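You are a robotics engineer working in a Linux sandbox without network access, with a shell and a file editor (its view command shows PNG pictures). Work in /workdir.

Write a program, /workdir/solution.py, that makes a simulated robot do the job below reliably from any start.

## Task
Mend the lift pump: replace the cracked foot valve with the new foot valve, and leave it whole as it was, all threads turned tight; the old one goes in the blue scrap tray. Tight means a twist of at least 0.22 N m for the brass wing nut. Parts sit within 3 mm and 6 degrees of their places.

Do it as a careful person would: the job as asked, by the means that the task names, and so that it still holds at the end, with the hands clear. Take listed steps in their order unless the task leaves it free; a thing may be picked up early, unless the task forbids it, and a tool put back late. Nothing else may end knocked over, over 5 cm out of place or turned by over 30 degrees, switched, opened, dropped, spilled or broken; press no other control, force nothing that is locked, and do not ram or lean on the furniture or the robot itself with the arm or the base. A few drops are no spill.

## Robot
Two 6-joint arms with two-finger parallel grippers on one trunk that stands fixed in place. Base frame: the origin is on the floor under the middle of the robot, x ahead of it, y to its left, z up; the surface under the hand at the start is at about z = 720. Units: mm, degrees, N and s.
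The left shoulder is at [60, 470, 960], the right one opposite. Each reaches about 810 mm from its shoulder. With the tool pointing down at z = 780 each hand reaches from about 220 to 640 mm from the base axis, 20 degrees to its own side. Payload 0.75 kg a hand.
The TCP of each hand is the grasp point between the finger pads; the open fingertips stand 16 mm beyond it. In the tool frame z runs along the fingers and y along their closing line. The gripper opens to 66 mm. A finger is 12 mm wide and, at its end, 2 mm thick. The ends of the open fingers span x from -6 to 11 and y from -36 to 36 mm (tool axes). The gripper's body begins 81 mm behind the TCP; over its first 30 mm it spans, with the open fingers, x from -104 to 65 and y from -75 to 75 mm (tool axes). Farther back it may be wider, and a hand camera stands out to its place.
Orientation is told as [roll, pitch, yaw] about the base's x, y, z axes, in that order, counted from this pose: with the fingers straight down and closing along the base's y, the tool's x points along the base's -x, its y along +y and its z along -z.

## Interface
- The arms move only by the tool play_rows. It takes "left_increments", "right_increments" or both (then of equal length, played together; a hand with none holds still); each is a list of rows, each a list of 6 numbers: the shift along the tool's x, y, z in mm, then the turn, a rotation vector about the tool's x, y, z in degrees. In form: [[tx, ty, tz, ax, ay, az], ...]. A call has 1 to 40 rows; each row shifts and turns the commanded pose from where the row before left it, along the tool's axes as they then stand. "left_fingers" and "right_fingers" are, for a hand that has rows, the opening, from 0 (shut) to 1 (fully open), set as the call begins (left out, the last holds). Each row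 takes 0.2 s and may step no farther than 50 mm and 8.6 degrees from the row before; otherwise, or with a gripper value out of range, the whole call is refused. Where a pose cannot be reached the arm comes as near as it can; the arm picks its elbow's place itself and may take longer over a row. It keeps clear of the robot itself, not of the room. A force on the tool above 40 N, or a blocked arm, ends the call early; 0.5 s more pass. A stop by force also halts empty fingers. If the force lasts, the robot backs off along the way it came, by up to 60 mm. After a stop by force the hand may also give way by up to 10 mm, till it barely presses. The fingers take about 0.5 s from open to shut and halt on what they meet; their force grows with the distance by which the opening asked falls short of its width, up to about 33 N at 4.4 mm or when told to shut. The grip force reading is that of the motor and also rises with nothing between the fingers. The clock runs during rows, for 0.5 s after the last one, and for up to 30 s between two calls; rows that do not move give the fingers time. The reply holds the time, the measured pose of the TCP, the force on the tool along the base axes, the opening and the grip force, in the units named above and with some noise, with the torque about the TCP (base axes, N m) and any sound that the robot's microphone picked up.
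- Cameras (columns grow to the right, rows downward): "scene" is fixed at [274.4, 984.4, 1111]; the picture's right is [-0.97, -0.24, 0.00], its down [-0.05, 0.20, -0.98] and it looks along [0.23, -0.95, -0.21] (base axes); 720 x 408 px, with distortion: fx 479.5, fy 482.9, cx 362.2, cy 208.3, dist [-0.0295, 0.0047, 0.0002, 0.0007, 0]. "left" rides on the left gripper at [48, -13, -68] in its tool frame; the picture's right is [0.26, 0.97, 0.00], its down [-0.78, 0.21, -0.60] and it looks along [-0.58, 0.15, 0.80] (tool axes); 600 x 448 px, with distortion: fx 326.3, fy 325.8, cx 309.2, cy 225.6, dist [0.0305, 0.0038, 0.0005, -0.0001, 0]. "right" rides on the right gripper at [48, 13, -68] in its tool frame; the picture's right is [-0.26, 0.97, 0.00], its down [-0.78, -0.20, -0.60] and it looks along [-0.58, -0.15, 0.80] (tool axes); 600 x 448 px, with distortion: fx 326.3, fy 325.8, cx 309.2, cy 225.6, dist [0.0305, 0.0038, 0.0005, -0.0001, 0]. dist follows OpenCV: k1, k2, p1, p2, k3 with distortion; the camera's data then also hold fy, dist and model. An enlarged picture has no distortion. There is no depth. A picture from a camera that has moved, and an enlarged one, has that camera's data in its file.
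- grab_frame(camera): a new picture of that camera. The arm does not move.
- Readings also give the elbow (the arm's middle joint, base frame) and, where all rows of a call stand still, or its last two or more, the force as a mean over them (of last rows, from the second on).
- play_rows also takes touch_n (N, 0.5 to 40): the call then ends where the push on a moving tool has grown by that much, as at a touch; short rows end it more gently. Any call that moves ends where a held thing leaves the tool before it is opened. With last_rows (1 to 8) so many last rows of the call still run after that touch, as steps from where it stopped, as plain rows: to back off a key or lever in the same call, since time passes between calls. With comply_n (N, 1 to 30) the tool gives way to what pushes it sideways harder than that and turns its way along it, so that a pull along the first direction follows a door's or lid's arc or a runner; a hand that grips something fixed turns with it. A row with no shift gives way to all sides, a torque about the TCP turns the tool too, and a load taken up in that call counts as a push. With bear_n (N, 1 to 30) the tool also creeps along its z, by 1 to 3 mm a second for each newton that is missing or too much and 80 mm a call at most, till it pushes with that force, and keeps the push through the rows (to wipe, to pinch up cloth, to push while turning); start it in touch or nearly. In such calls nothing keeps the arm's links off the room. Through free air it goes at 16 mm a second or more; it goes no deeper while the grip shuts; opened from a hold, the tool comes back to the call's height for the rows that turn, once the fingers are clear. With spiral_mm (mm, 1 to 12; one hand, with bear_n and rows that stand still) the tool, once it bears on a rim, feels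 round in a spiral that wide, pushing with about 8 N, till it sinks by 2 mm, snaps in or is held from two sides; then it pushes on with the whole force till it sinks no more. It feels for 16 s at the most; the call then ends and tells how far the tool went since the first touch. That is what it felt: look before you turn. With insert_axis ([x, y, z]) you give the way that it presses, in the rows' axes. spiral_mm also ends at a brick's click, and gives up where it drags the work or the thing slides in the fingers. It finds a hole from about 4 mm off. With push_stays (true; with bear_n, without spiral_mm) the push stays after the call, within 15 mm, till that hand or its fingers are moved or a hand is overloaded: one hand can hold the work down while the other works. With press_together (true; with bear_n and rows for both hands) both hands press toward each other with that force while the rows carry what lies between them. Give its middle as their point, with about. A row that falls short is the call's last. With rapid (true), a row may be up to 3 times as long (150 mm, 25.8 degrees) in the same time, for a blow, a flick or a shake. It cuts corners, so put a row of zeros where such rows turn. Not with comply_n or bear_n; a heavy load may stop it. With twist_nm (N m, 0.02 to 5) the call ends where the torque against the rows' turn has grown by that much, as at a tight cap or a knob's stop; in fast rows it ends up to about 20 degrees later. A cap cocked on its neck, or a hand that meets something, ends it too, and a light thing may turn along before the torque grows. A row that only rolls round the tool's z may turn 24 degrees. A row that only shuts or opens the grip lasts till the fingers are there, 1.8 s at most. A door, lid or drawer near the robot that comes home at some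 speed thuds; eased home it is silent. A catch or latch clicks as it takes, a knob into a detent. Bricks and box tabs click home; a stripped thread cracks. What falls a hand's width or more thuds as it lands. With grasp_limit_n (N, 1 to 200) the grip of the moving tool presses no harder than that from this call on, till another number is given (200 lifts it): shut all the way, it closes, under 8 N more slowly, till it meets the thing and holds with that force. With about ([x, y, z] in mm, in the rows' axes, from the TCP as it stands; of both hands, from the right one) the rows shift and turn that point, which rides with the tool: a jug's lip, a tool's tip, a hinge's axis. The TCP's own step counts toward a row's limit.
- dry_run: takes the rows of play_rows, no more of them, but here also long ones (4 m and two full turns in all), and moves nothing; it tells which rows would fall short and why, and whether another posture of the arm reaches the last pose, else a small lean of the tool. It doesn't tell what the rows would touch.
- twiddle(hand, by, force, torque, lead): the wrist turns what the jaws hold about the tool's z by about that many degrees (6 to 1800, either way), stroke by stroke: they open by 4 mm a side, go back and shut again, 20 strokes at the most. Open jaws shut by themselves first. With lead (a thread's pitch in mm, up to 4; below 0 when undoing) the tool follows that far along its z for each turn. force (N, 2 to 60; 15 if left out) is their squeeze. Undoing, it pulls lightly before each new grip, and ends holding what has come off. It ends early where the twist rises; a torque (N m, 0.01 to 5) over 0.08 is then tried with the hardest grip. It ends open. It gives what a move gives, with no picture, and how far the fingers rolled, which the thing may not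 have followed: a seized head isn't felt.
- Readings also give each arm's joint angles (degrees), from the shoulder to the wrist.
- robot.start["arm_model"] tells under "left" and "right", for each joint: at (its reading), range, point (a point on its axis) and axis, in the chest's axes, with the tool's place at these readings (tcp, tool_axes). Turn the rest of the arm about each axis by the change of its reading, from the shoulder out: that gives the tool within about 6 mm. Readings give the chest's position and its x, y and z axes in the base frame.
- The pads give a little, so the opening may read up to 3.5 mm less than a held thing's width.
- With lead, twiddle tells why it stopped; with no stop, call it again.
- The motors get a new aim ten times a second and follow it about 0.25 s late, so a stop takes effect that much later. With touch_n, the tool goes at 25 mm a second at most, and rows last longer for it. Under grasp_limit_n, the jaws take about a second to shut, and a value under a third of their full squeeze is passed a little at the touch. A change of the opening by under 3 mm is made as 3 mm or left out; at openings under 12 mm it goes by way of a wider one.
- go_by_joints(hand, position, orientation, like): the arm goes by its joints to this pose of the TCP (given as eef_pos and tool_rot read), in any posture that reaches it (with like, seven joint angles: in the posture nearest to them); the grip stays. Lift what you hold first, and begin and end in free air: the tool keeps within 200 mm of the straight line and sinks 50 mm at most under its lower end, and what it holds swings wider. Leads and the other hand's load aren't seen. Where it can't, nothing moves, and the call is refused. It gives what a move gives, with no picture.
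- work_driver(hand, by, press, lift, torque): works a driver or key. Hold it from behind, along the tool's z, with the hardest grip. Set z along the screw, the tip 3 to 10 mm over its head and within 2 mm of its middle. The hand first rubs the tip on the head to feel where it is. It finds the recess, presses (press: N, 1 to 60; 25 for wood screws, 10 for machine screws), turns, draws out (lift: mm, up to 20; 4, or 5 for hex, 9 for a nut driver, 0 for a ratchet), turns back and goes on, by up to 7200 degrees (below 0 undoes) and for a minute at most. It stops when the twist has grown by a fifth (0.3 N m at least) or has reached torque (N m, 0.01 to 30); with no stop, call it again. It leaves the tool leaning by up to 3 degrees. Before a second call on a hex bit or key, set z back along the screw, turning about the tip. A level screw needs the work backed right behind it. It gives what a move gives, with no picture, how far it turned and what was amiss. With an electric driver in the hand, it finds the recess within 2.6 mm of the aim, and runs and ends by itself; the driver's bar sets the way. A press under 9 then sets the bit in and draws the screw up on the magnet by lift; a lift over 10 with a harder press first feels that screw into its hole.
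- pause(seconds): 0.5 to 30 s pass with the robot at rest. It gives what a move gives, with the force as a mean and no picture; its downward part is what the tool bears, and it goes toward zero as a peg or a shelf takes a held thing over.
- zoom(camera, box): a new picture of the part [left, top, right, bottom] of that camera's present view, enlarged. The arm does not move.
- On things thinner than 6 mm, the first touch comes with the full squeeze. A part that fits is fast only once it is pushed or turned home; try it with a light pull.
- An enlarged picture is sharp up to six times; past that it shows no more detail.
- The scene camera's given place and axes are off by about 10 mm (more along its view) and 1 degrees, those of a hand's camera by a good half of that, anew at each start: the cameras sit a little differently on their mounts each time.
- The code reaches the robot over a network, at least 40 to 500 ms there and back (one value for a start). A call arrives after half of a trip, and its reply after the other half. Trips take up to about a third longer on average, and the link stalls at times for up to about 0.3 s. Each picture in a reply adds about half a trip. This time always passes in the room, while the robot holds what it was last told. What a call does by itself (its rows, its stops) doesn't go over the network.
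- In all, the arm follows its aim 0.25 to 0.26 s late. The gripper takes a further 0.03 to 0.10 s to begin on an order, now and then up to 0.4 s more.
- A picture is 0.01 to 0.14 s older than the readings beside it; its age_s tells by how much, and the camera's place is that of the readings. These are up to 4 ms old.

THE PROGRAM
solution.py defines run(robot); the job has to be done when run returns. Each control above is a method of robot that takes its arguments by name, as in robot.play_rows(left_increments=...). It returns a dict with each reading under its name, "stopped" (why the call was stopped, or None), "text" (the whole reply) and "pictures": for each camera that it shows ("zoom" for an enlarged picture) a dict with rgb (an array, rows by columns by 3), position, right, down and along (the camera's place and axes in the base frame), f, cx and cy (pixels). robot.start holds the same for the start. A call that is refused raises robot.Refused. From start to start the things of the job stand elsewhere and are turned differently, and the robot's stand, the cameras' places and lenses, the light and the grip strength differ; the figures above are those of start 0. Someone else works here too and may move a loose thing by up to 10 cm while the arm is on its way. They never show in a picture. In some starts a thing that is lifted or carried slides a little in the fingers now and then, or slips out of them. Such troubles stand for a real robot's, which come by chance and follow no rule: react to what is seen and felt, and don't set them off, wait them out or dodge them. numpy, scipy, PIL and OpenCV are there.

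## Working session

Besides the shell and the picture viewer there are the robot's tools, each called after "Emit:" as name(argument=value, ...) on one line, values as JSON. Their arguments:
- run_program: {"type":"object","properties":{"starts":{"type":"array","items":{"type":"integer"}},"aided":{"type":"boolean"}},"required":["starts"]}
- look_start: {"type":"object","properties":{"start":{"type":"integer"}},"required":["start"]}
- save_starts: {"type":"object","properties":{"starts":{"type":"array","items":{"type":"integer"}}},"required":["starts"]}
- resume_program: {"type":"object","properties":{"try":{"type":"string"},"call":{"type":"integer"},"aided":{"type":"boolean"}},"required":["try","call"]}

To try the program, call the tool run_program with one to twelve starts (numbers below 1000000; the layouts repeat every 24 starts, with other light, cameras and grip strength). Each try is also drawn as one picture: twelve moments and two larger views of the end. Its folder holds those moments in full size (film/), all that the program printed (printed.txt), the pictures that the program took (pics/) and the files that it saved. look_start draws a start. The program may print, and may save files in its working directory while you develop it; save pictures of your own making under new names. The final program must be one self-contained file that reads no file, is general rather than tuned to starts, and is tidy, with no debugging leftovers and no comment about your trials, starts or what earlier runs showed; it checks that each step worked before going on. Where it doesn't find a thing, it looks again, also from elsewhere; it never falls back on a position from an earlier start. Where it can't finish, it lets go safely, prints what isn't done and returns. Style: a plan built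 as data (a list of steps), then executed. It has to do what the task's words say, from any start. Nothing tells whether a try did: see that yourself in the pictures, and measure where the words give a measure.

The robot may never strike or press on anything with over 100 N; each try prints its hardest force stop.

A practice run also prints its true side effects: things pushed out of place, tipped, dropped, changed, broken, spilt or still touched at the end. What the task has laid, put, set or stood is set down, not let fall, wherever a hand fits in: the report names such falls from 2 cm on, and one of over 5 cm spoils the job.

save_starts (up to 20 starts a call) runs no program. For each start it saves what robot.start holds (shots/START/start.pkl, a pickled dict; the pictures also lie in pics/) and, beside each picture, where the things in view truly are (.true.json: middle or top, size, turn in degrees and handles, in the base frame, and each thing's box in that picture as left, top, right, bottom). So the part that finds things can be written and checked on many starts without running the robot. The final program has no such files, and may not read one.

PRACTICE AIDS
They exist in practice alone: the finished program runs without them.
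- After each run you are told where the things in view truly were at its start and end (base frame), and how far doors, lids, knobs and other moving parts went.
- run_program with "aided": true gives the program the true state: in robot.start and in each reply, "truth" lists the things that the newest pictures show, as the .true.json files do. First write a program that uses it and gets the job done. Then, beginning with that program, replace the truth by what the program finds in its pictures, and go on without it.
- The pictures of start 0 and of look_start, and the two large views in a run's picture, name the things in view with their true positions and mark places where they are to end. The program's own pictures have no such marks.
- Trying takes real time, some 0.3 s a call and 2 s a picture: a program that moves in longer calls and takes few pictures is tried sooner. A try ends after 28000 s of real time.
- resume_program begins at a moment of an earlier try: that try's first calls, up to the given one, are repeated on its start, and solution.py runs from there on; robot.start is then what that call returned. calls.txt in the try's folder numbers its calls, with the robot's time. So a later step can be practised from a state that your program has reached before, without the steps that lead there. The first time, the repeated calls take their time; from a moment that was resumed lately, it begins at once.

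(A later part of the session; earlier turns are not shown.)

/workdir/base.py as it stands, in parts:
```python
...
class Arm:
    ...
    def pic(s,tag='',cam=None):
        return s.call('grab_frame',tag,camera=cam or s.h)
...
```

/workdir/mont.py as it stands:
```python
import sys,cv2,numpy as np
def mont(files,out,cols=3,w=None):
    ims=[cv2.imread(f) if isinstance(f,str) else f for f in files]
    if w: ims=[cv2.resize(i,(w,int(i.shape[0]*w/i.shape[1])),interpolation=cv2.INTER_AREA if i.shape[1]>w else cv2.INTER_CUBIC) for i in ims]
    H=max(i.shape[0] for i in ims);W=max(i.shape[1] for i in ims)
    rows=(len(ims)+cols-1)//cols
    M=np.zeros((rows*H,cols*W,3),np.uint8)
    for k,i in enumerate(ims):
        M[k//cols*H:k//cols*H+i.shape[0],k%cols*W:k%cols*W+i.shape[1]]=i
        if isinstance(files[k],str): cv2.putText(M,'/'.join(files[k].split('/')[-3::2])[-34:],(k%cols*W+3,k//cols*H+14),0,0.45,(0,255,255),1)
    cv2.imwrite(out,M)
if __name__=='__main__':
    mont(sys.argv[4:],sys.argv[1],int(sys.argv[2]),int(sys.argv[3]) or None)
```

View /workdir/v/a.png

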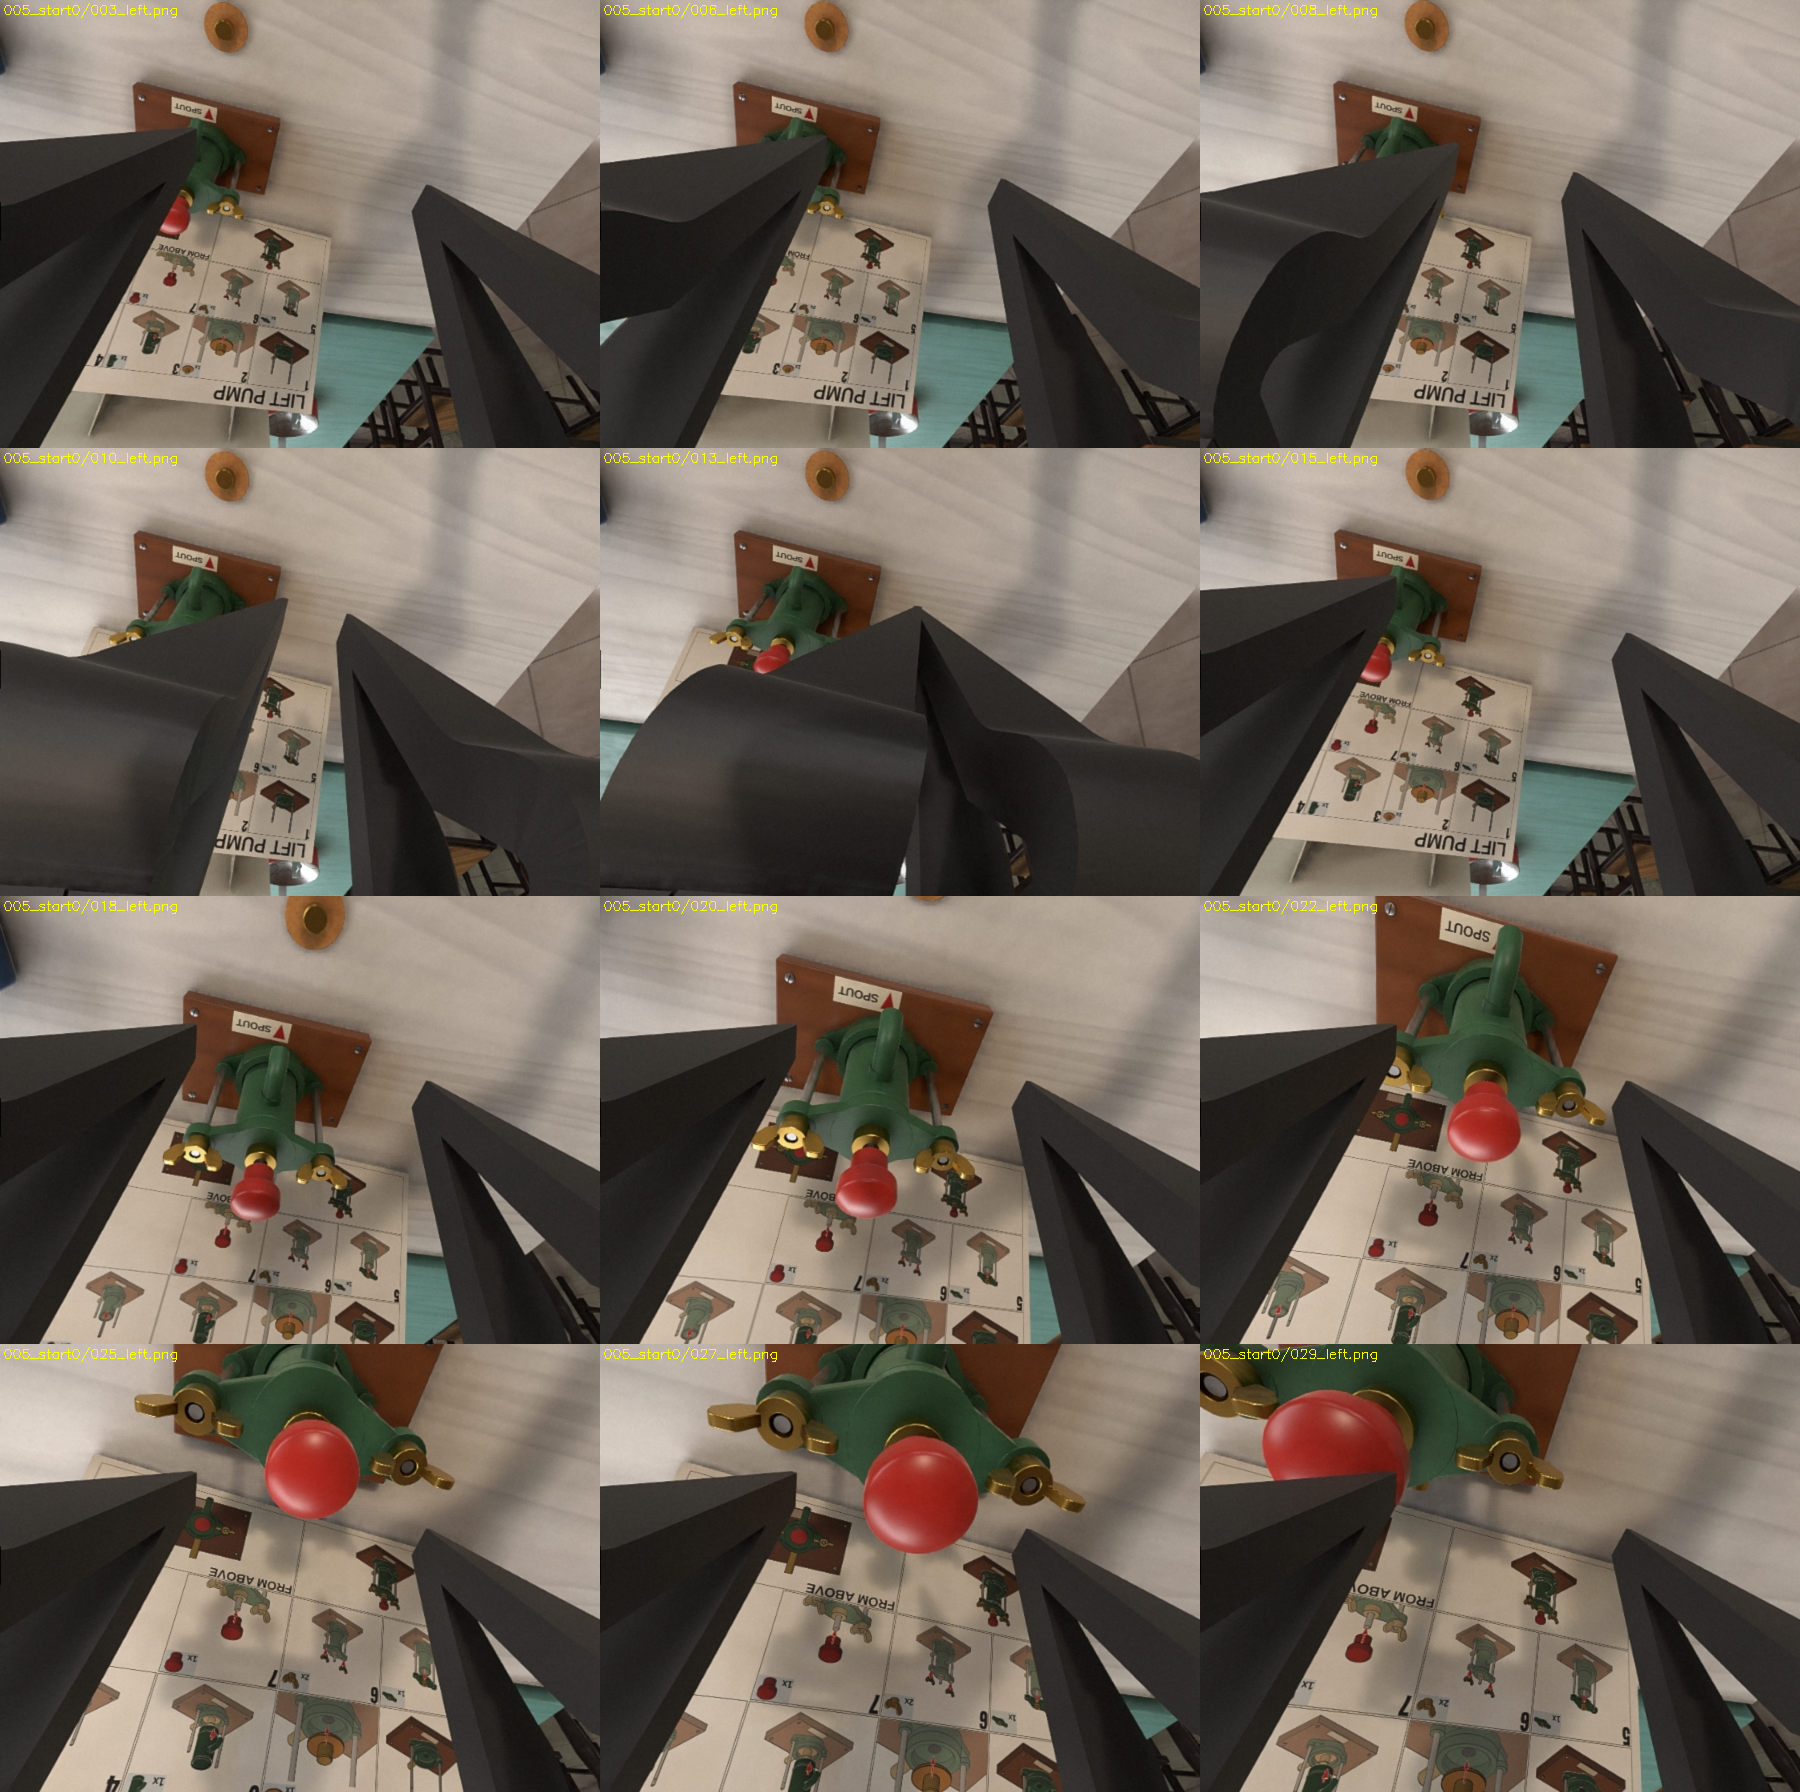

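View /workdir/v/b.png

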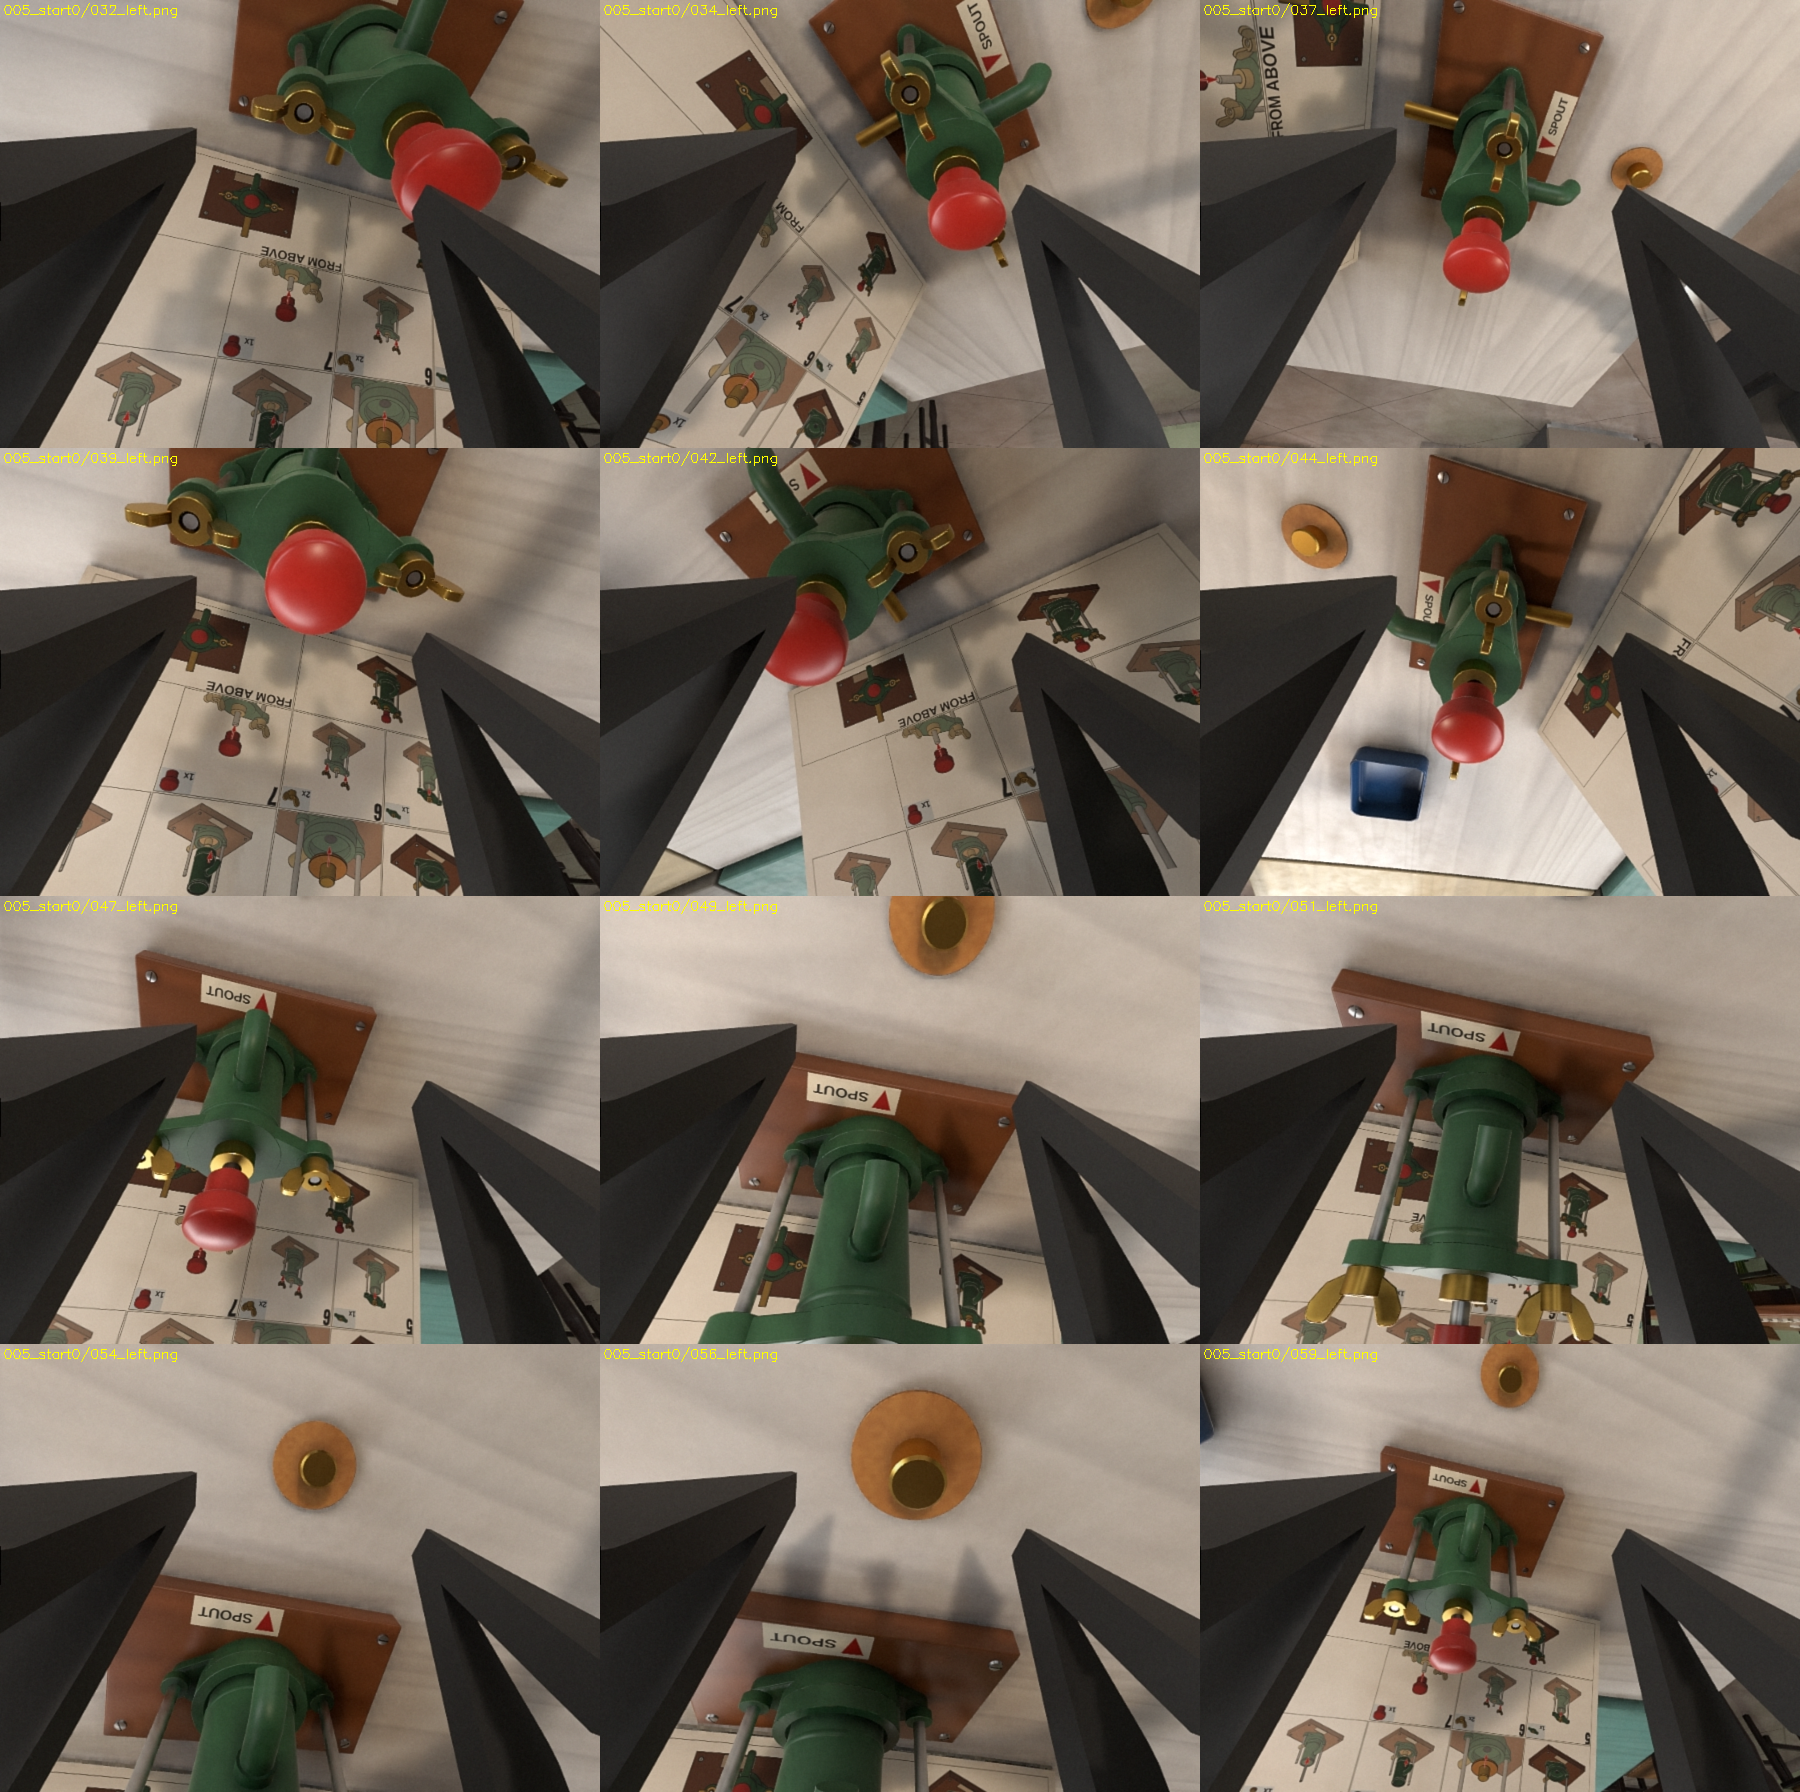

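View /workdir/runs/005_start0/film.png

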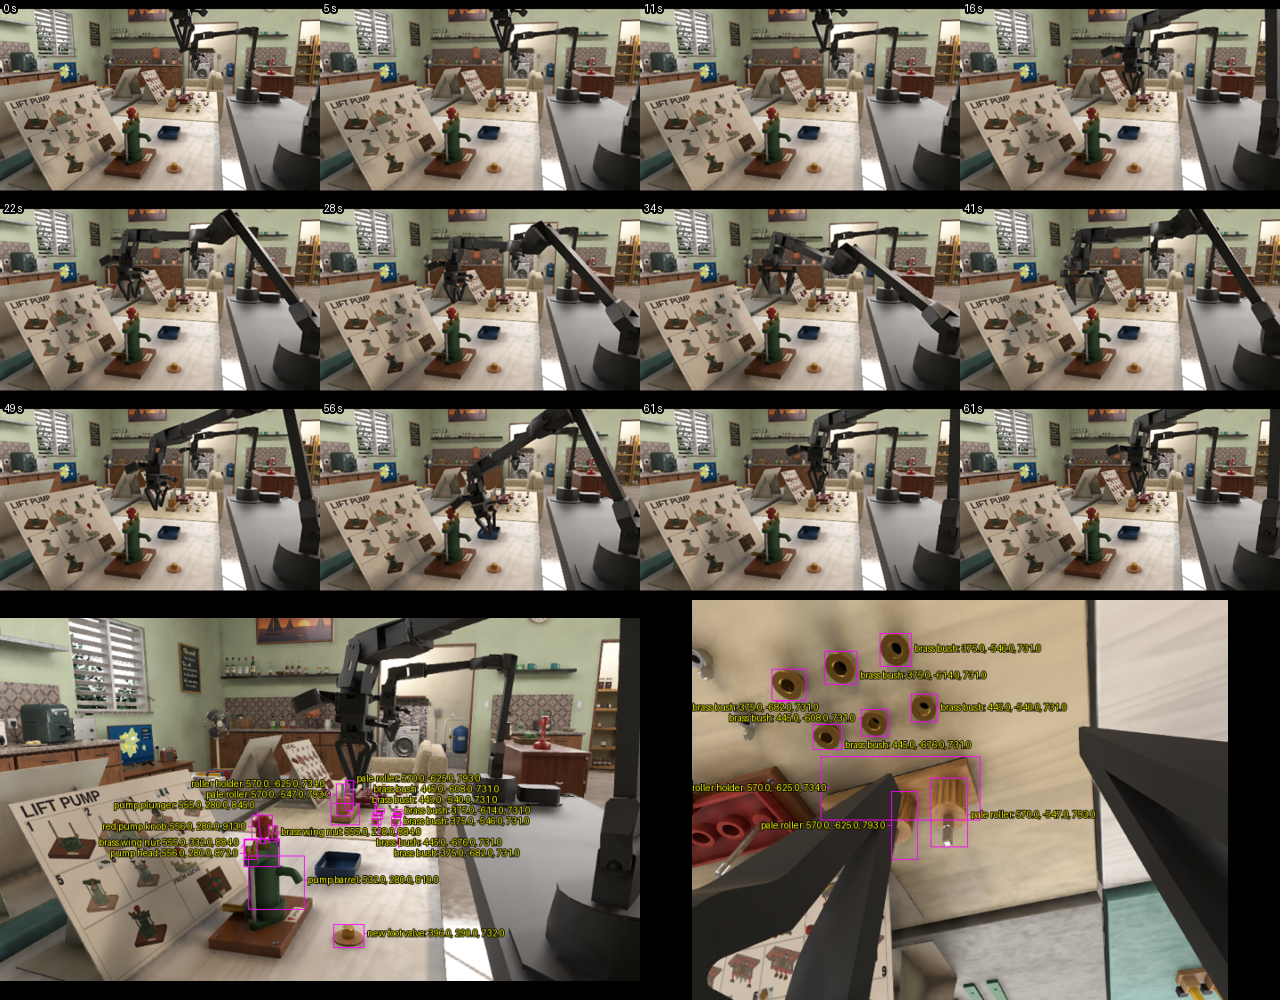

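```bash
cd /workdir; cat > t1.py <<'E'
import json,numpy as np
from scipy.optimize import least_squares
from scipy.spatial.transform import Rotation as Rot
def cam(i):
    c=json.load(open(f'runs/004_start7/pics/00{i+1}_zoom.json'));return c
c5,c6,c7,c8=cam(5),cam(6),cam(7),cam(8)
Rp=Rot.from_euler('z',-45,degrees=True).as_matrix();tp=np.array([555,-159,720.])
def proj(c,P,x):
    R=np.array([c['right'],c['down'],c['along']]);q=Rot.from_rotvec(x[:3]).as_matrix()@R@(Rp@np.array(P,float)+tp-np.array(c['position'])-x[3:6])
    return np.array([c['f']*q[0]/q[2]+c['cx'],c['f']*q[1]/q[2]+c['cy']])
v=Rp.T@(np.array([416,-46,720.])-tp)
def res(x):
    a,b,h,a2=x[6:10]
    o=[(c5,(a2,b,h),(201,330)),(c5,(-a,b,h),(368,370)),(c5,(-a,-b,h),(505,268)),(c5,(a2,b,0),(201,360)),(c5,(-a,b,0),(368,398)),(c5,(-a,-b,0),(505,294)),
    (c6,(0,0,211),(361,80)),(c6,(0,52,152),(263,315)),(c6,(0,-52,152),(452,241)),(c7,v+[0,0,23],(352,157)),(c7,v,(351,260))]
    return np.concatenate([proj(c,P,x)-u for c,P,u in o]+[x[:3]*57,x[3:6]/10])
r=least_squares(res,np.r_[np.zeros(6),60,90,18,60]);print(r.x.round(3),r.fun.round(1))
x=r.x
def zr(c,u,vv,ax=(0,0)):
    f=lambda y:proj(c,(ax[0],ax[1],y[0]),x)[1:]-vv
    z=least_squares(f,[100.]).x[0]
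    p=proj(c,(ax[0],ax[1],z),x);d=np.linalg.norm(Rp@np.array([*ax,z])+tp-np.array(c['position']))
    return round(z,1),round(abs(u-p[0])*d/c['f']*0.99,1)
for n,c,u,vv,ax in [('knob wide top',c6,299,100,(0,0)),('knob wide bot',c6,299,135,(0,0)),('knob neck',c6,320,152,(0,0)),('neck bot',c6,320,202,(0,0)),('rod',c6,344,225,(0,0)),('gland top',c6,317,240,(0,0)),('gland bot',c6,317,276,(0,0)),('ear top',c6,217,320,(0,52)),('ear bot',c6,217,358,(0,52)),('hub top',c6,297,273,(0,52)),('tie',c6,250,390,(0,52)),('barrel',c6,457,390,(0,0)),
  ('foot top',c5,416,258,(0,0)),('foot mid',c5,416,277,(0,0)),('lug top',c5,309,305,(0,52)),('lug bot',c5,309,320,(0,52)),('vboss',c7,297,165,v[:2]),('vdisc',c7,216,243,v[:2]),('vdiscb',c7,216,260,v[:2])]: print(n,zr(c,u,vv,ax))
E
python t1.py
```

```text
[ 1.1000e-02  4.0000e-03  9.0000e-03 -8.8200e+00  3.4420e+00  8.0460e+00
  6.3967e+01  9.8126e+01  2.0817e+01  6.5346e+01] [-0.5  0.3 -0.3 -1.2 -0.   1.1  0.4 -0.  -0.1  2.3 -0.3  1.5  0.2 -1.8
  0.7  2.1  0.5 -0.5  0.4 -3.2 -1.1  2.   0.6  0.2  0.5 -0.9  0.3  0.8]
knob wide top (np.float64(204.6), np.float64(17.9))
knob wide bot (np.float64(194.3), np.float64(18.0))
knob neck (np.float64(189.2), np.float64(12.0))
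neck bot (np.float64(174.4), np.float64(12.2))
rod (np.float64(167.5), np.float64(5.3))
gland top (np.float64(163.1), np.float64(13.2))
gland bot (np.float64(152.3), np.float64(13.3))
ear top (np.float64(151.2), np.float64(13.0))
ear bot (np.float64(140.3), np.float64(13.1))
hub top (np.float64(164.6), np.float64(9.4))
tie (np.float64(131.1), np.float64(4.1))
barrel (np.float64(117.9), np.float64(27.4))
foot top (np.float64(50.3), np.float64(37.7))
foot mid (np.float64(36.3), np.float64(37.8))
lug top (np.float64(34.1), np.float64(8.8))
lug bot (np.float64(23.5), np.float64(9.0))
vboss (np.float64(20.6), np.float64(11.3))
vdisc (np.float64(4.1), np.float64(27.7))
vdiscb (np.float64(0.4), np.float64(27.6))
```

```bash
cd /workdir; cat > vis.py <<'E'
import cv2, numpy as np
from scipy.spatial import ConvexHull
from scipy.spatial.transform import Rotation as Rot
from scipy.optimize import least_squares

NONE, WOOD, GREEN, BRASS, RED, STEEL, LEATHER, BLUE, DARK, PAPER = range(10)

def pose(p=(0,0,0), rv=(0,0,0)):
    T=np.eye(4); T[:3,:3]=Rot.from_rotvec(rv,degrees=True).as_matrix(); T[:3,3]=p; return T
def inv(T):
    I=np.eye(4); I[:3,:3]=T[:3,:3].T; I[:3,3]=-T[:3,:3].T@T[:3,3]; return I
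def apply(T,P): return np.asarray(P,float)@T[:3,:3].T+T[:3,3]
def rotvec(T): return Rot.from_matrix(T[:3,:3]).as_rotvec(degrees=True)

class Hull:
    def __init__(s,pts,paint,trace=True):
        pts=np.asarray(pts,float); h=ConvexHull(pts)
        s.paint=paint; s.trace=trace
        eq,face=np.unique(np.round(h.equations,5)+0.0,axis=0,return_inverse=True)
        s.n,s.d=eq[:,:3],-eq[:,3]
        s.mid=(pts.min(0)+pts.max(0))/2; s.rad=np.linalg.norm(pts-s.mid,axis=1).max()
        E=[(*np.delete(h.simplices[i],k),face[i],face[j]) for i in range(len(face)) for k,j in enumerate(h.neighbors[i]) if j>i and s.n[face[i]]@s.n[face[j]]<0.99999]
        E=np.array(E); s.a,s.b,s.f=pts[E[:,0]],pts[E[:,1]],E[:,2:]
        s.sharp=np.sum(s.n[s.f[:,0]]*s.n[s.f[:,1]],1)<0.8
    def span(s,o,D):
        tin=np.full(len(D),np.inf); tout=np.full(len(D),-np.inf)
        c=s.mid-o; near=np.nonzero(c@c-(D@c)**2<s.rad**2)[0]
        den=D[near]@s.n.T; t=(s.d-s.n@o)/np.where(np.abs(den)<1e-12,1e-12,den)
        tin[near]=np.where(den<0,t,0).max(1,initial=0); tout[near]=np.where(den>=0,t,1e9).min(1,initial=1e9)
        return tin,tout
    def outline(s,o):
        front=s.n@o>s.d; f=front[s.f]
        k=(f[:,0]!=f[:,1])|(s.sharp&(f[:,0]|(s.paint==NONE)))
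        return s.a[k],s.b[k]

def ring(r,z,at=(0,0),n=48):
    a=np.arange(n)*2*np.pi/n; r=r*2/(1+np.cos(np.pi/n))
    return np.c_[at[0]+r*np.cos(a),at[1]+r*np.sin(a),np.full(n,z)]
def turned(profile,paint,at=(0,0),n=48,**k): return Hull(np.vstack([ring(r,z,at,n) for r,z in profile]),paint,**k)
def drum(r,z0,z1,paint,at=(0,0),n=48,**k): return turned([(r,z0),(r,z1)],paint,at,n,**k)
def prism(poly,z0,z1,paint,**k): return Hull([(x,y,z) for x,y in poly for z in (z0,z1)],paint,**k)
def block(x0,x1,y0,y1,z0,z1,paint,**k): return prism([(x0,y0),(x1,y0),(x1,y1),(x0,y1)],z0,z1,paint,**k)
def pipe(a,b,r,paint,**k):
    a,b=np.array(a,float),np.array(b,float); R=Rot.align_vectors([b-a],[[0,0,1]])[0].as_matrix()
    return Hull(np.vstack([ring(r,0,n=24)@R.T+p for p in (a,b)]),paint,**k)

def cast(bodies,D):
    """first hit of unit rays D from the camera; bodies = [(hulls, pose in camera)]"""
    depth=np.full(len(D),np.inf); paint=np.zeros(len(D),int); who=np.full(len(D),-1)
    for i,(hulls,T) in enumerate(bodies):
        o=inv(T)[:3,3]; d=D@T[:3,:3]
        voids=[h.span(o,d) for h in hulls if h.paint==NONE]
        for h in hulls:
            if h.paint==NONE: continue
            tin,tout=h.span(o,d)
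            for vin,vout in voids+voids[-2::-1]:
                tin=np.where((vin<=tin+0.05)&(tin<vout),vout,tin)
            k=(tin<tout-0.05)&(tin<depth)
            depth[k]=tin[k]; paint[k]=h.paint; who[k]=i
    return depth,paint,who

class View:
    def __init__(s,pic):
        s.K=np.array([[pic['f'],0,pic['cx']],[0,pic.get('fy',pic['f']),pic['cy']],[0,0,1.]])
        rgb=pic['rgb']
        if 'dist' in pic: rgb=cv2.remap(rgb,*cv2.initUndistortRectifyMap(s.K,np.array(pic['dist'],float),None,s.K,rgb.shape[1::-1],cv2.CV_32FC1),cv2.INTER_CUBIC,borderMode=cv2.BORDER_REPLICATE)
        s.rgb=rgb; s.h,s.w=rgb.shape[:2]
        s.read=np.eye(4); s.read[:3,:3]=Rot.from_matrix(np.array([pic['right'],pic['down'],pic['along']]).T).as_matrix(); s.read[:3,3]=pic['position']
        s.img=cv2.GaussianBlur(rgb.astype(np.float32),(0,0),0.6)
        s.maps=paint_maps(s.img)
    def project(s,P):
        P=np.asarray(P,float); return P[...,:2]/np.maximum(P[...,2:],1)*s.K[[0,1],[0,1]]+s.K[:2,2]
    def rays(s,U):
        U=np.asarray(U,float); D=np.c_[(U-s.K[:2,2])/s.K[[0,1],[0,1]],np.ones(len(U))]; return D/np.linalg.norm(D,axis=1)[:,None]
    def sample(s,img,U):
        U=U.astype(np.float32); return cv2.remap(img,U[...,0],U[...,1],cv2.INTER_LINEAR,borderMode=cv2.BORDER_REPLICATE)

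def step(x,a,b): return np.clip((x-a)/(b-a),0,1)
def paint_maps(img):
    L=np.log(img+6); lum=img.mean(2)
    rg,gb=L[...,0]-L[...,1],L[...,1]-L[...,2]
    pale=(lum>np.percentile(lum,60))&(np.abs(rg)<0.35)&(np.abs(gb)<0.35)
    if pale.sum()>200: rg=rg-np.median(rg[pale]); gb=gb-np.median(gb[pale])
    white=np.percentile(lum,85)
    M=np.zeros((10,*lum.shape),np.float32)
    M[GREEN]=step(-rg,0.12,0.35)*step(gb,-0.12,0.02)
    M[BLUE]=step(-gb,0.15,0.4)*step(-rg,0.05,0.25)
    M[RED]=step(rg-gb,0.3,0.6)*step(rg,0.25,0.6)
    M[BRASS]=step(gb,0.2,0.5)*step(gb-rg,0.1,0.35)*step(rg,-0.1,0.05)
    M[WOOD]=step(rg,0.12,0.35)*step(gb-rg,-0.6,-0.35)*step(rg-gb,-0.3,-0.1)
    M[LEATHER]=step(rg,0.12,0.3)*step(gb,0.12,0.35)
    grey=step(-np.hypot(rg,gb),-0.3,-0.16)
    M[DARK]=grey*step(-lum/white,-0.55,-0.4)
    M[STEEL]=grey; M[PAPER]=grey*step(lum/white,0.4,0.6)
    return M

def edge_points(view,bodies,spacing=4,side=2.0):
    P,Tn,who=[],[],[]
    for i,(hulls,T) in enumerate(bodies):
        o=inv(T)[:3,3]
        for h in hulls:
            if not h.trace: continue
            a,b=h.outline(o)
            if not len(a): continue
            L=np.linalg.norm(view.project(apply(T,a))-view.project(apply(T,b)),axis=1).clip(0,1500)/spacing
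            cum=np.r_[0,np.cumsum(L)]; at=np.arange(0.5,cum[-1]); k=np.searchsorted(cum,at)-1
            t=(b-a)[k]; P.append(a[k]+t*((at-cum[k])/L[k])[:,None]); Tn.append(t/np.linalg.norm(t,axis=1)[:,None]); who.append(np.full(len(k),i))
    P,Tn,who=np.vstack(P),np.vstack(Tn),np.concatenate(who)
    Ts=np.array([T for _,T in bodies])[who]
    C=np.einsum('nij,nj->ni',Ts[:,:3,:3],P)+Ts[:,:3,3]; U=view.project(C)
    N=view.project(C+0.1*np.einsum('nij,nj->ni',Ts[:,:3,:3],Tn))-U; N=N[:,::-1]*[1,-1]/(np.linalg.norm(N,axis=1)[:,None]+1e-9)
    k=(C[:,2]>15)&(U.min(1)>4)&(U[:,0]<view.w-5)&(U[:,1]<view.h-5)
    P,who,C,U,N=P[k],who[k],C[k],U[k],N[k]
    n=len(U); dist=np.linalg.norm(C,axis=1)
    depth,paint,_=cast(bodies,view.rays(np.vstack([U,U-side*N,U+side*N,U-0.4*N,U+0.4*N])))
    A,B,A1,B1=paint[n:].reshape(4,n)
    k=(depth[:n]>dist-0.6)&(A!=B)&(A==A1)&(B==B1)&(depth[3*n:].reshape(2,n).min(0)<dist+4)
    return dict(P=P[k],who=who[k],U=U[k],N=N[k],A=A[k],B=B[k])

def match(view,e,reach):
    """for each edge point: where along its normal the picture changes from paint A to paint B"""
    t=np.arange(-reach-3,reach+3.01,0.5); U=e['U'][:,None]+t[None,:,None]*e['N'][:,None]
    prof=np.zeros(U.shape[:2],np.float32)
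    for m in np.unique(np.r_[e['A'],e['B']]):
        if m==NONE: continue
        w=(e['A']==m)*1.0-(e['B']==m)
        if m==STEEL: w=w*0.3
        prof+=w[:,None]*view.sample(view.maps[m],U)
    n=len(t)-12; score=sum(prof[:,6-j:6-j+n]-prof[:,6+j:6+j+n] for j in (2,3,4,5,6))/5
    rgb=view.sample(view.img,U); grad=np.linalg.norm(rgb[:,7:7+n]-rgb[:,5:5+n],axis=2)
    total=np.clip(score,0,1)*np.sqrt(grad)*np.exp(-0.5*(t[6:-6]/reach)**2)
    peak=np.zeros_like(total,bool); peak[:,1:-1]=(grad[:,1:-1]>=grad[:,:-2])&(grad[:,1:-1]>grad[:,2:])
    j=np.argmax(total*peak,1).clip(1,n-2); i=np.arange(len(j))
    g0,g1,g2=grad[i,j-1],grad[i,j],grad[i,j+1]
    off=t[6+j]+0.25*np.clip((g0-g2)/np.minimum(g0-2*g1+g2,-1e-3),-1,1)
    good=peak[i,j]&(score[i,j]>0.25)&(g1>4)
    return e['U']+off[:,None]*e['N'],good

def fit(view,place,x,prior,reaches=(16,10,6,3,2),noise=1.5,spacing=4):
    """place(x) -> [(hulls, pose in camera)]; prior(x) -> residuals in sigmas"""
    x=np.array(x,float)
    for reach in reaches:
        e=edge_points(view,place(x),spacing)
        if len(e['U'])<8: return x,e,None
        Q,good=match(view,e,reach)
        def miss(x):
            Ts=np.array([T for _,T in place(x)])[e['who']]
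            return np.sum((view.project(np.einsum('nij,nj->ni',Ts[:,:3,:3],e['P'])+Ts[:,:3,3])-Q)*e['N'],1)
        for scale in (reach*0.6,reach*0.35,reach*0.25):
            r=miss(x); p=prior(x); w=good/np.sqrt(1+(r/scale)**2)/max(noise,scale)
            J=np.array([np.r_[(miss(x+d)-r)*w,prior(x+d)-p] for d in np.eye(len(x))*1e-3]).T*1e3
            x=x-np.linalg.lstsq(J,np.r_[r*w,p],rcond=None)[0]
    e['r']=miss(x); e['good']=good; e['ok']=good&(np.abs(e['r'])<1.2); e['Q']=Q
    return x,e,np.linalg.inv(J.T@J+1e-9*np.eye(len(x)))
E
cat > model.py <<'E'
from vis import *
D0=dict(px=65,py=98,ph=20,fr=37.5,fz=50,br=28,ty=52,tr=4,hr=29,er=13,hz0=140,hz1=152,gr=13,gz=164,kr=18,knr=12,kz0=174,kz1=189,kz2=204.5,ktr=10,nr=9.5,nz=165,lx0=-59,lx1=-39,ly0=-35,ly1=15,lugr=9,lugz=34,lugz0=24,wt=2.5,wr=22,wz=177,rodz=163)
def build(d):
    g=type('d',(),d)
    M={}
    M['base']=[block(-g.px,g.px,-g.py,g.py,0,g.ph,WOOD),block(g.lx0,g.lx1,g.ly0,g.ly1,g.ph-1,g.ph+.1,PAPER),drum(g.fr,g.ph,g.fz,GREEN),drum(28.5,36,g.fz,NONE)]
    M['base']+=[Hull(np.vstack([ring(g.lugr,z,(0,s*g.ty),24) for z in (g.lugz0,g.lugz)]+[[(x,s*28,z) for x in (-20,20) for z in (g.lugz0,g.lugz)]]),GREEN,trace=False) for s in (1,-1)]
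    M['base']+=[drum(g.tr,g.lugz,g.rodz,STEEL,(0,s*g.ty),24) for s in (1,-1)]+[pipe((35,0,35),(85,0,35),7,BRASS,trace=False)]
    M['barrel']=[drum(g.br,0,100,GREEN),drum(23,0,100,NONE),pipe((-26,0,75),(-52,0,75),9,GREEN,trace=False),pipe((-50,0,75),(-69,0,58),9,GREEN,trace=False)]
    M['head']=[drum(g.hr,0,12,GREEN),*[drum(g.er,0,12,GREEN,(0,s*g.ty),32) for s in (1,-1)],prism([(-9,-52),(9,-52),(26,0),(9,52),(-9,52),(-26,0)],0,12,GREEN,trace=False),drum(g.gr,12,g.gz-140,BRASS),drum(6,0,24,NONE,n=24),*[drum(5,0,12,NONE,(0,s*g.ty),24) for s in (1,-1)]]
    M['knob']=[drum(g.knr,0,g.kz1-174,RED),turned([(g.kr-1,g.kz1-174),(g.kr,g.kz1-173),(g.kr,g.kz2-174),(g.ktr,37)],RED)]
    M['nut']=[drum(g.nr,0,g.nz-152,BRASS,n=32),drum(4,0,g.nz-152,NONE,n=24)]+[Hull([(x,s*y,z) for x in (-g.wt,g.wt) for y,z in [(8,2),(8,13),(13,g.wz-152),(g.wr-2,g.wz-152),(g.wr,20),(18,8),(12,2)]],BRASS,trace=False) for s in (1,-1)]
    M['plunger']=[drum(22.5,0,15,LEATHER),drum(5,15,131,STEEL,n=24)]
    return M
def whole(M,g=None):
    return [(M['base'],pose()),(M['barrel'],pose((0,0,40))),(M['head'],pose((0,0,140))),(M['plunger'],pose((0,0,59))),(M['knob'],pose((0,0,174))),(M['nut'],pose((0,52,152))),(M['nut'],pose((0,-52,152)))]
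def draw(view,e,s=2):
    im=cv2.resize(view.rgb[...,::-1],None,fx=s,fy=s,interpolation=cv2.INTER_CUBIC)
    for i,u in enumerate(e['U']):
        if 'r' in e: u=e['Q'][i]+e['r'][i]*e['N'][i]
        c=(0,255,255) if 'ok' not in e else (255,255,0) if e['ok'][i] else (255,0,255)
        cv2.circle(im,tuple(np.round(((u+.5)*s-.5)*16).astype(int)),16,c,-1,cv2.LINE_AA,4)
    return im
def wire(view,bodies,s=2,im=None):
    if im is None: im=cv2.resize(view.rgb[...,::-1],None,fx=s,fy=s,interpolation=cv2.INTER_CUBIC)
    for hulls,T in bodies:
        o=inv(T)[:3,3]
        for h in hulls:
            a,b=h.outline(o)
            P=np.vstack([p+(q-p)*np.linspace(0,1,2+int(np.linalg.norm(q-p)*1.0))[:,None] for p,q in zip(a,b)])
            C=apply(T,P);d=np.linalg.norm(C,axis=1);k=cast(bodies,C/d[:,None])[0]>d-0.7
            for u in view.project(C[k&(C[:,2]>10)]):
                if abs(u).max()<3000: cv2.circle(im,tuple(np.round(((u+.5)*s-.5)*16).astype(int)),8,(255,255,0),-1,cv2.LINE_AA,4)
    return im
E
cat > t2.py <<'E'
from model import *
import pickle,time
from mont import mont
st,LOG=pickle.load(open('runs/005_start0/log.pkl','rb'))
M=build(D0);W=whole(M);Tp=pose((555,280,720))
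ims=[]
out=[]
for i,l in enumerate(LOG):
    if l[0]!='grab_frame' or l[1]!='v':continue
    v=View(l[4]['pictures']['left'])
    def place(x):
        C=inv(v.read@pose(x[:3],x[3:]))@Tp
        return [(h,C@T) for h,T in W]
    t=time.time()
    x,e,cov=fit(v,place,np.zeros(6) if not out else out[-1],lambda x:x/[20,20,20,5,5,5],reaches=(30,20,16,10,6,3,2))
    out.append(x)
    print(i,x.round(2),len(e['U']),e['ok'].mean().round(2),np.sqrt(np.diag(cov)).round(2),round(time.time()-t,2))
    ims.append(draw(v,e,1))
mont(ims[:12],'v/a.png',3)
E
python t2.py
```

```text
14 [-0.51 -2.5   0.12 -2.66  0.54  1.45] 389 0.64 [1.19 1.25 0.91 0.22 0.21 0.19] 0.1
16 [-0.91 -1.72  0.98 -2.39  0.65  1.64] 430 0.63 [0.71 0.76 0.65 0.16 0.15 0.14] 0.12
18 [-3.6   0.95  3.44 -1.34  1.33  1.65] 402 0.65 [0.46 0.46 0.57 0.13 0.12 0.12] 0.14
20 [-2.08 -3.83 -0.04 -2.7   1.12  1.08] 294 0.77 [0.31 0.32 0.36 0.11 0.11 0.1 ] 0.16
22 [-2.33 -3.55  0.2  -2.64  1.1   1.21] 314 0.71 [0.22 0.34 0.31 0.15 0.09 0.1 ] 0.18
24 [-0.7  -3.36  0.1  -2.63  0.77  1.33] 317 0.68 [0.31 0.36 0.22 0.14 0.1  0.09] 0.18
26 [-3.91 -3.92  1.14 -2.77  1.62  0.98] 360 0.72 [0.37 0.3  0.33 0.1  0.12 0.11] 0.17
28 [-0.79 -7.68 -0.57 -3.72  0.1  -0.36] 356 0.72 [0.37 0.44 0.5  0.13 0.11 0.13] 0.16
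30 [ 3.43 -5.46 -1.74 -2.27 -1.44 -1.45] 368 0.75 [0.44 0.53 0.61 0.14 0.12 0.15] 0.14
32 [-2.54 -3.69 -0.53 -2.79  1.07  1.2 ] 305 0.73 [0.27 0.29 0.32 0.1  0.1  0.09] 0.17
34 [-1.58 -0.29  0.85 -0.81  1.31  2.09] 375 0.58 [0.35 0.33 0.47 0.11 0.09 0.14] 0.16
36 [-0.9   1.97 -1.11  0.89  1.06  1.25] 389 0.74 [0.43 0.5  0.62 0.13 0.11 0.12] 0.15
38 [-1.67 -1.74  0.94 -2.4   0.86  2.  ] 479 0.51 [0.7  0.8  0.65 0.19 0.16 0.14] 0.13
40 [-0.93 -4.72  0.13 -2.83 -0.08  1.84] 523 0.53 [1.19 0.75 0.32 0.18 0.26 0.17] 0.11
42 [-1.35 -5.12 -2.51 -2.63 -1.67  1.83] 618 0.5 [0.68 0.89 0.22 0.22 0.17 0.08] 0.12
44 [-3.5  -9.02  5.33 -3.95  1.44  0.98] 449 0.51 [0.99 1.46 1.02 0.35 0.19 0.17] 0.09
46 [ 2.06 -5.47  2.02 -2.92 -1.33  2.26] 422 0.42 [1.33 0.75 0.81 0.23 0.3  0.15] 0.08
48 [ 0.18 -5.17 -0.55 -3.17  0.39  1.39] 369 0.64 [1.38 1.43 0.97 0.23 0.23 0.2 ] 0.09
```

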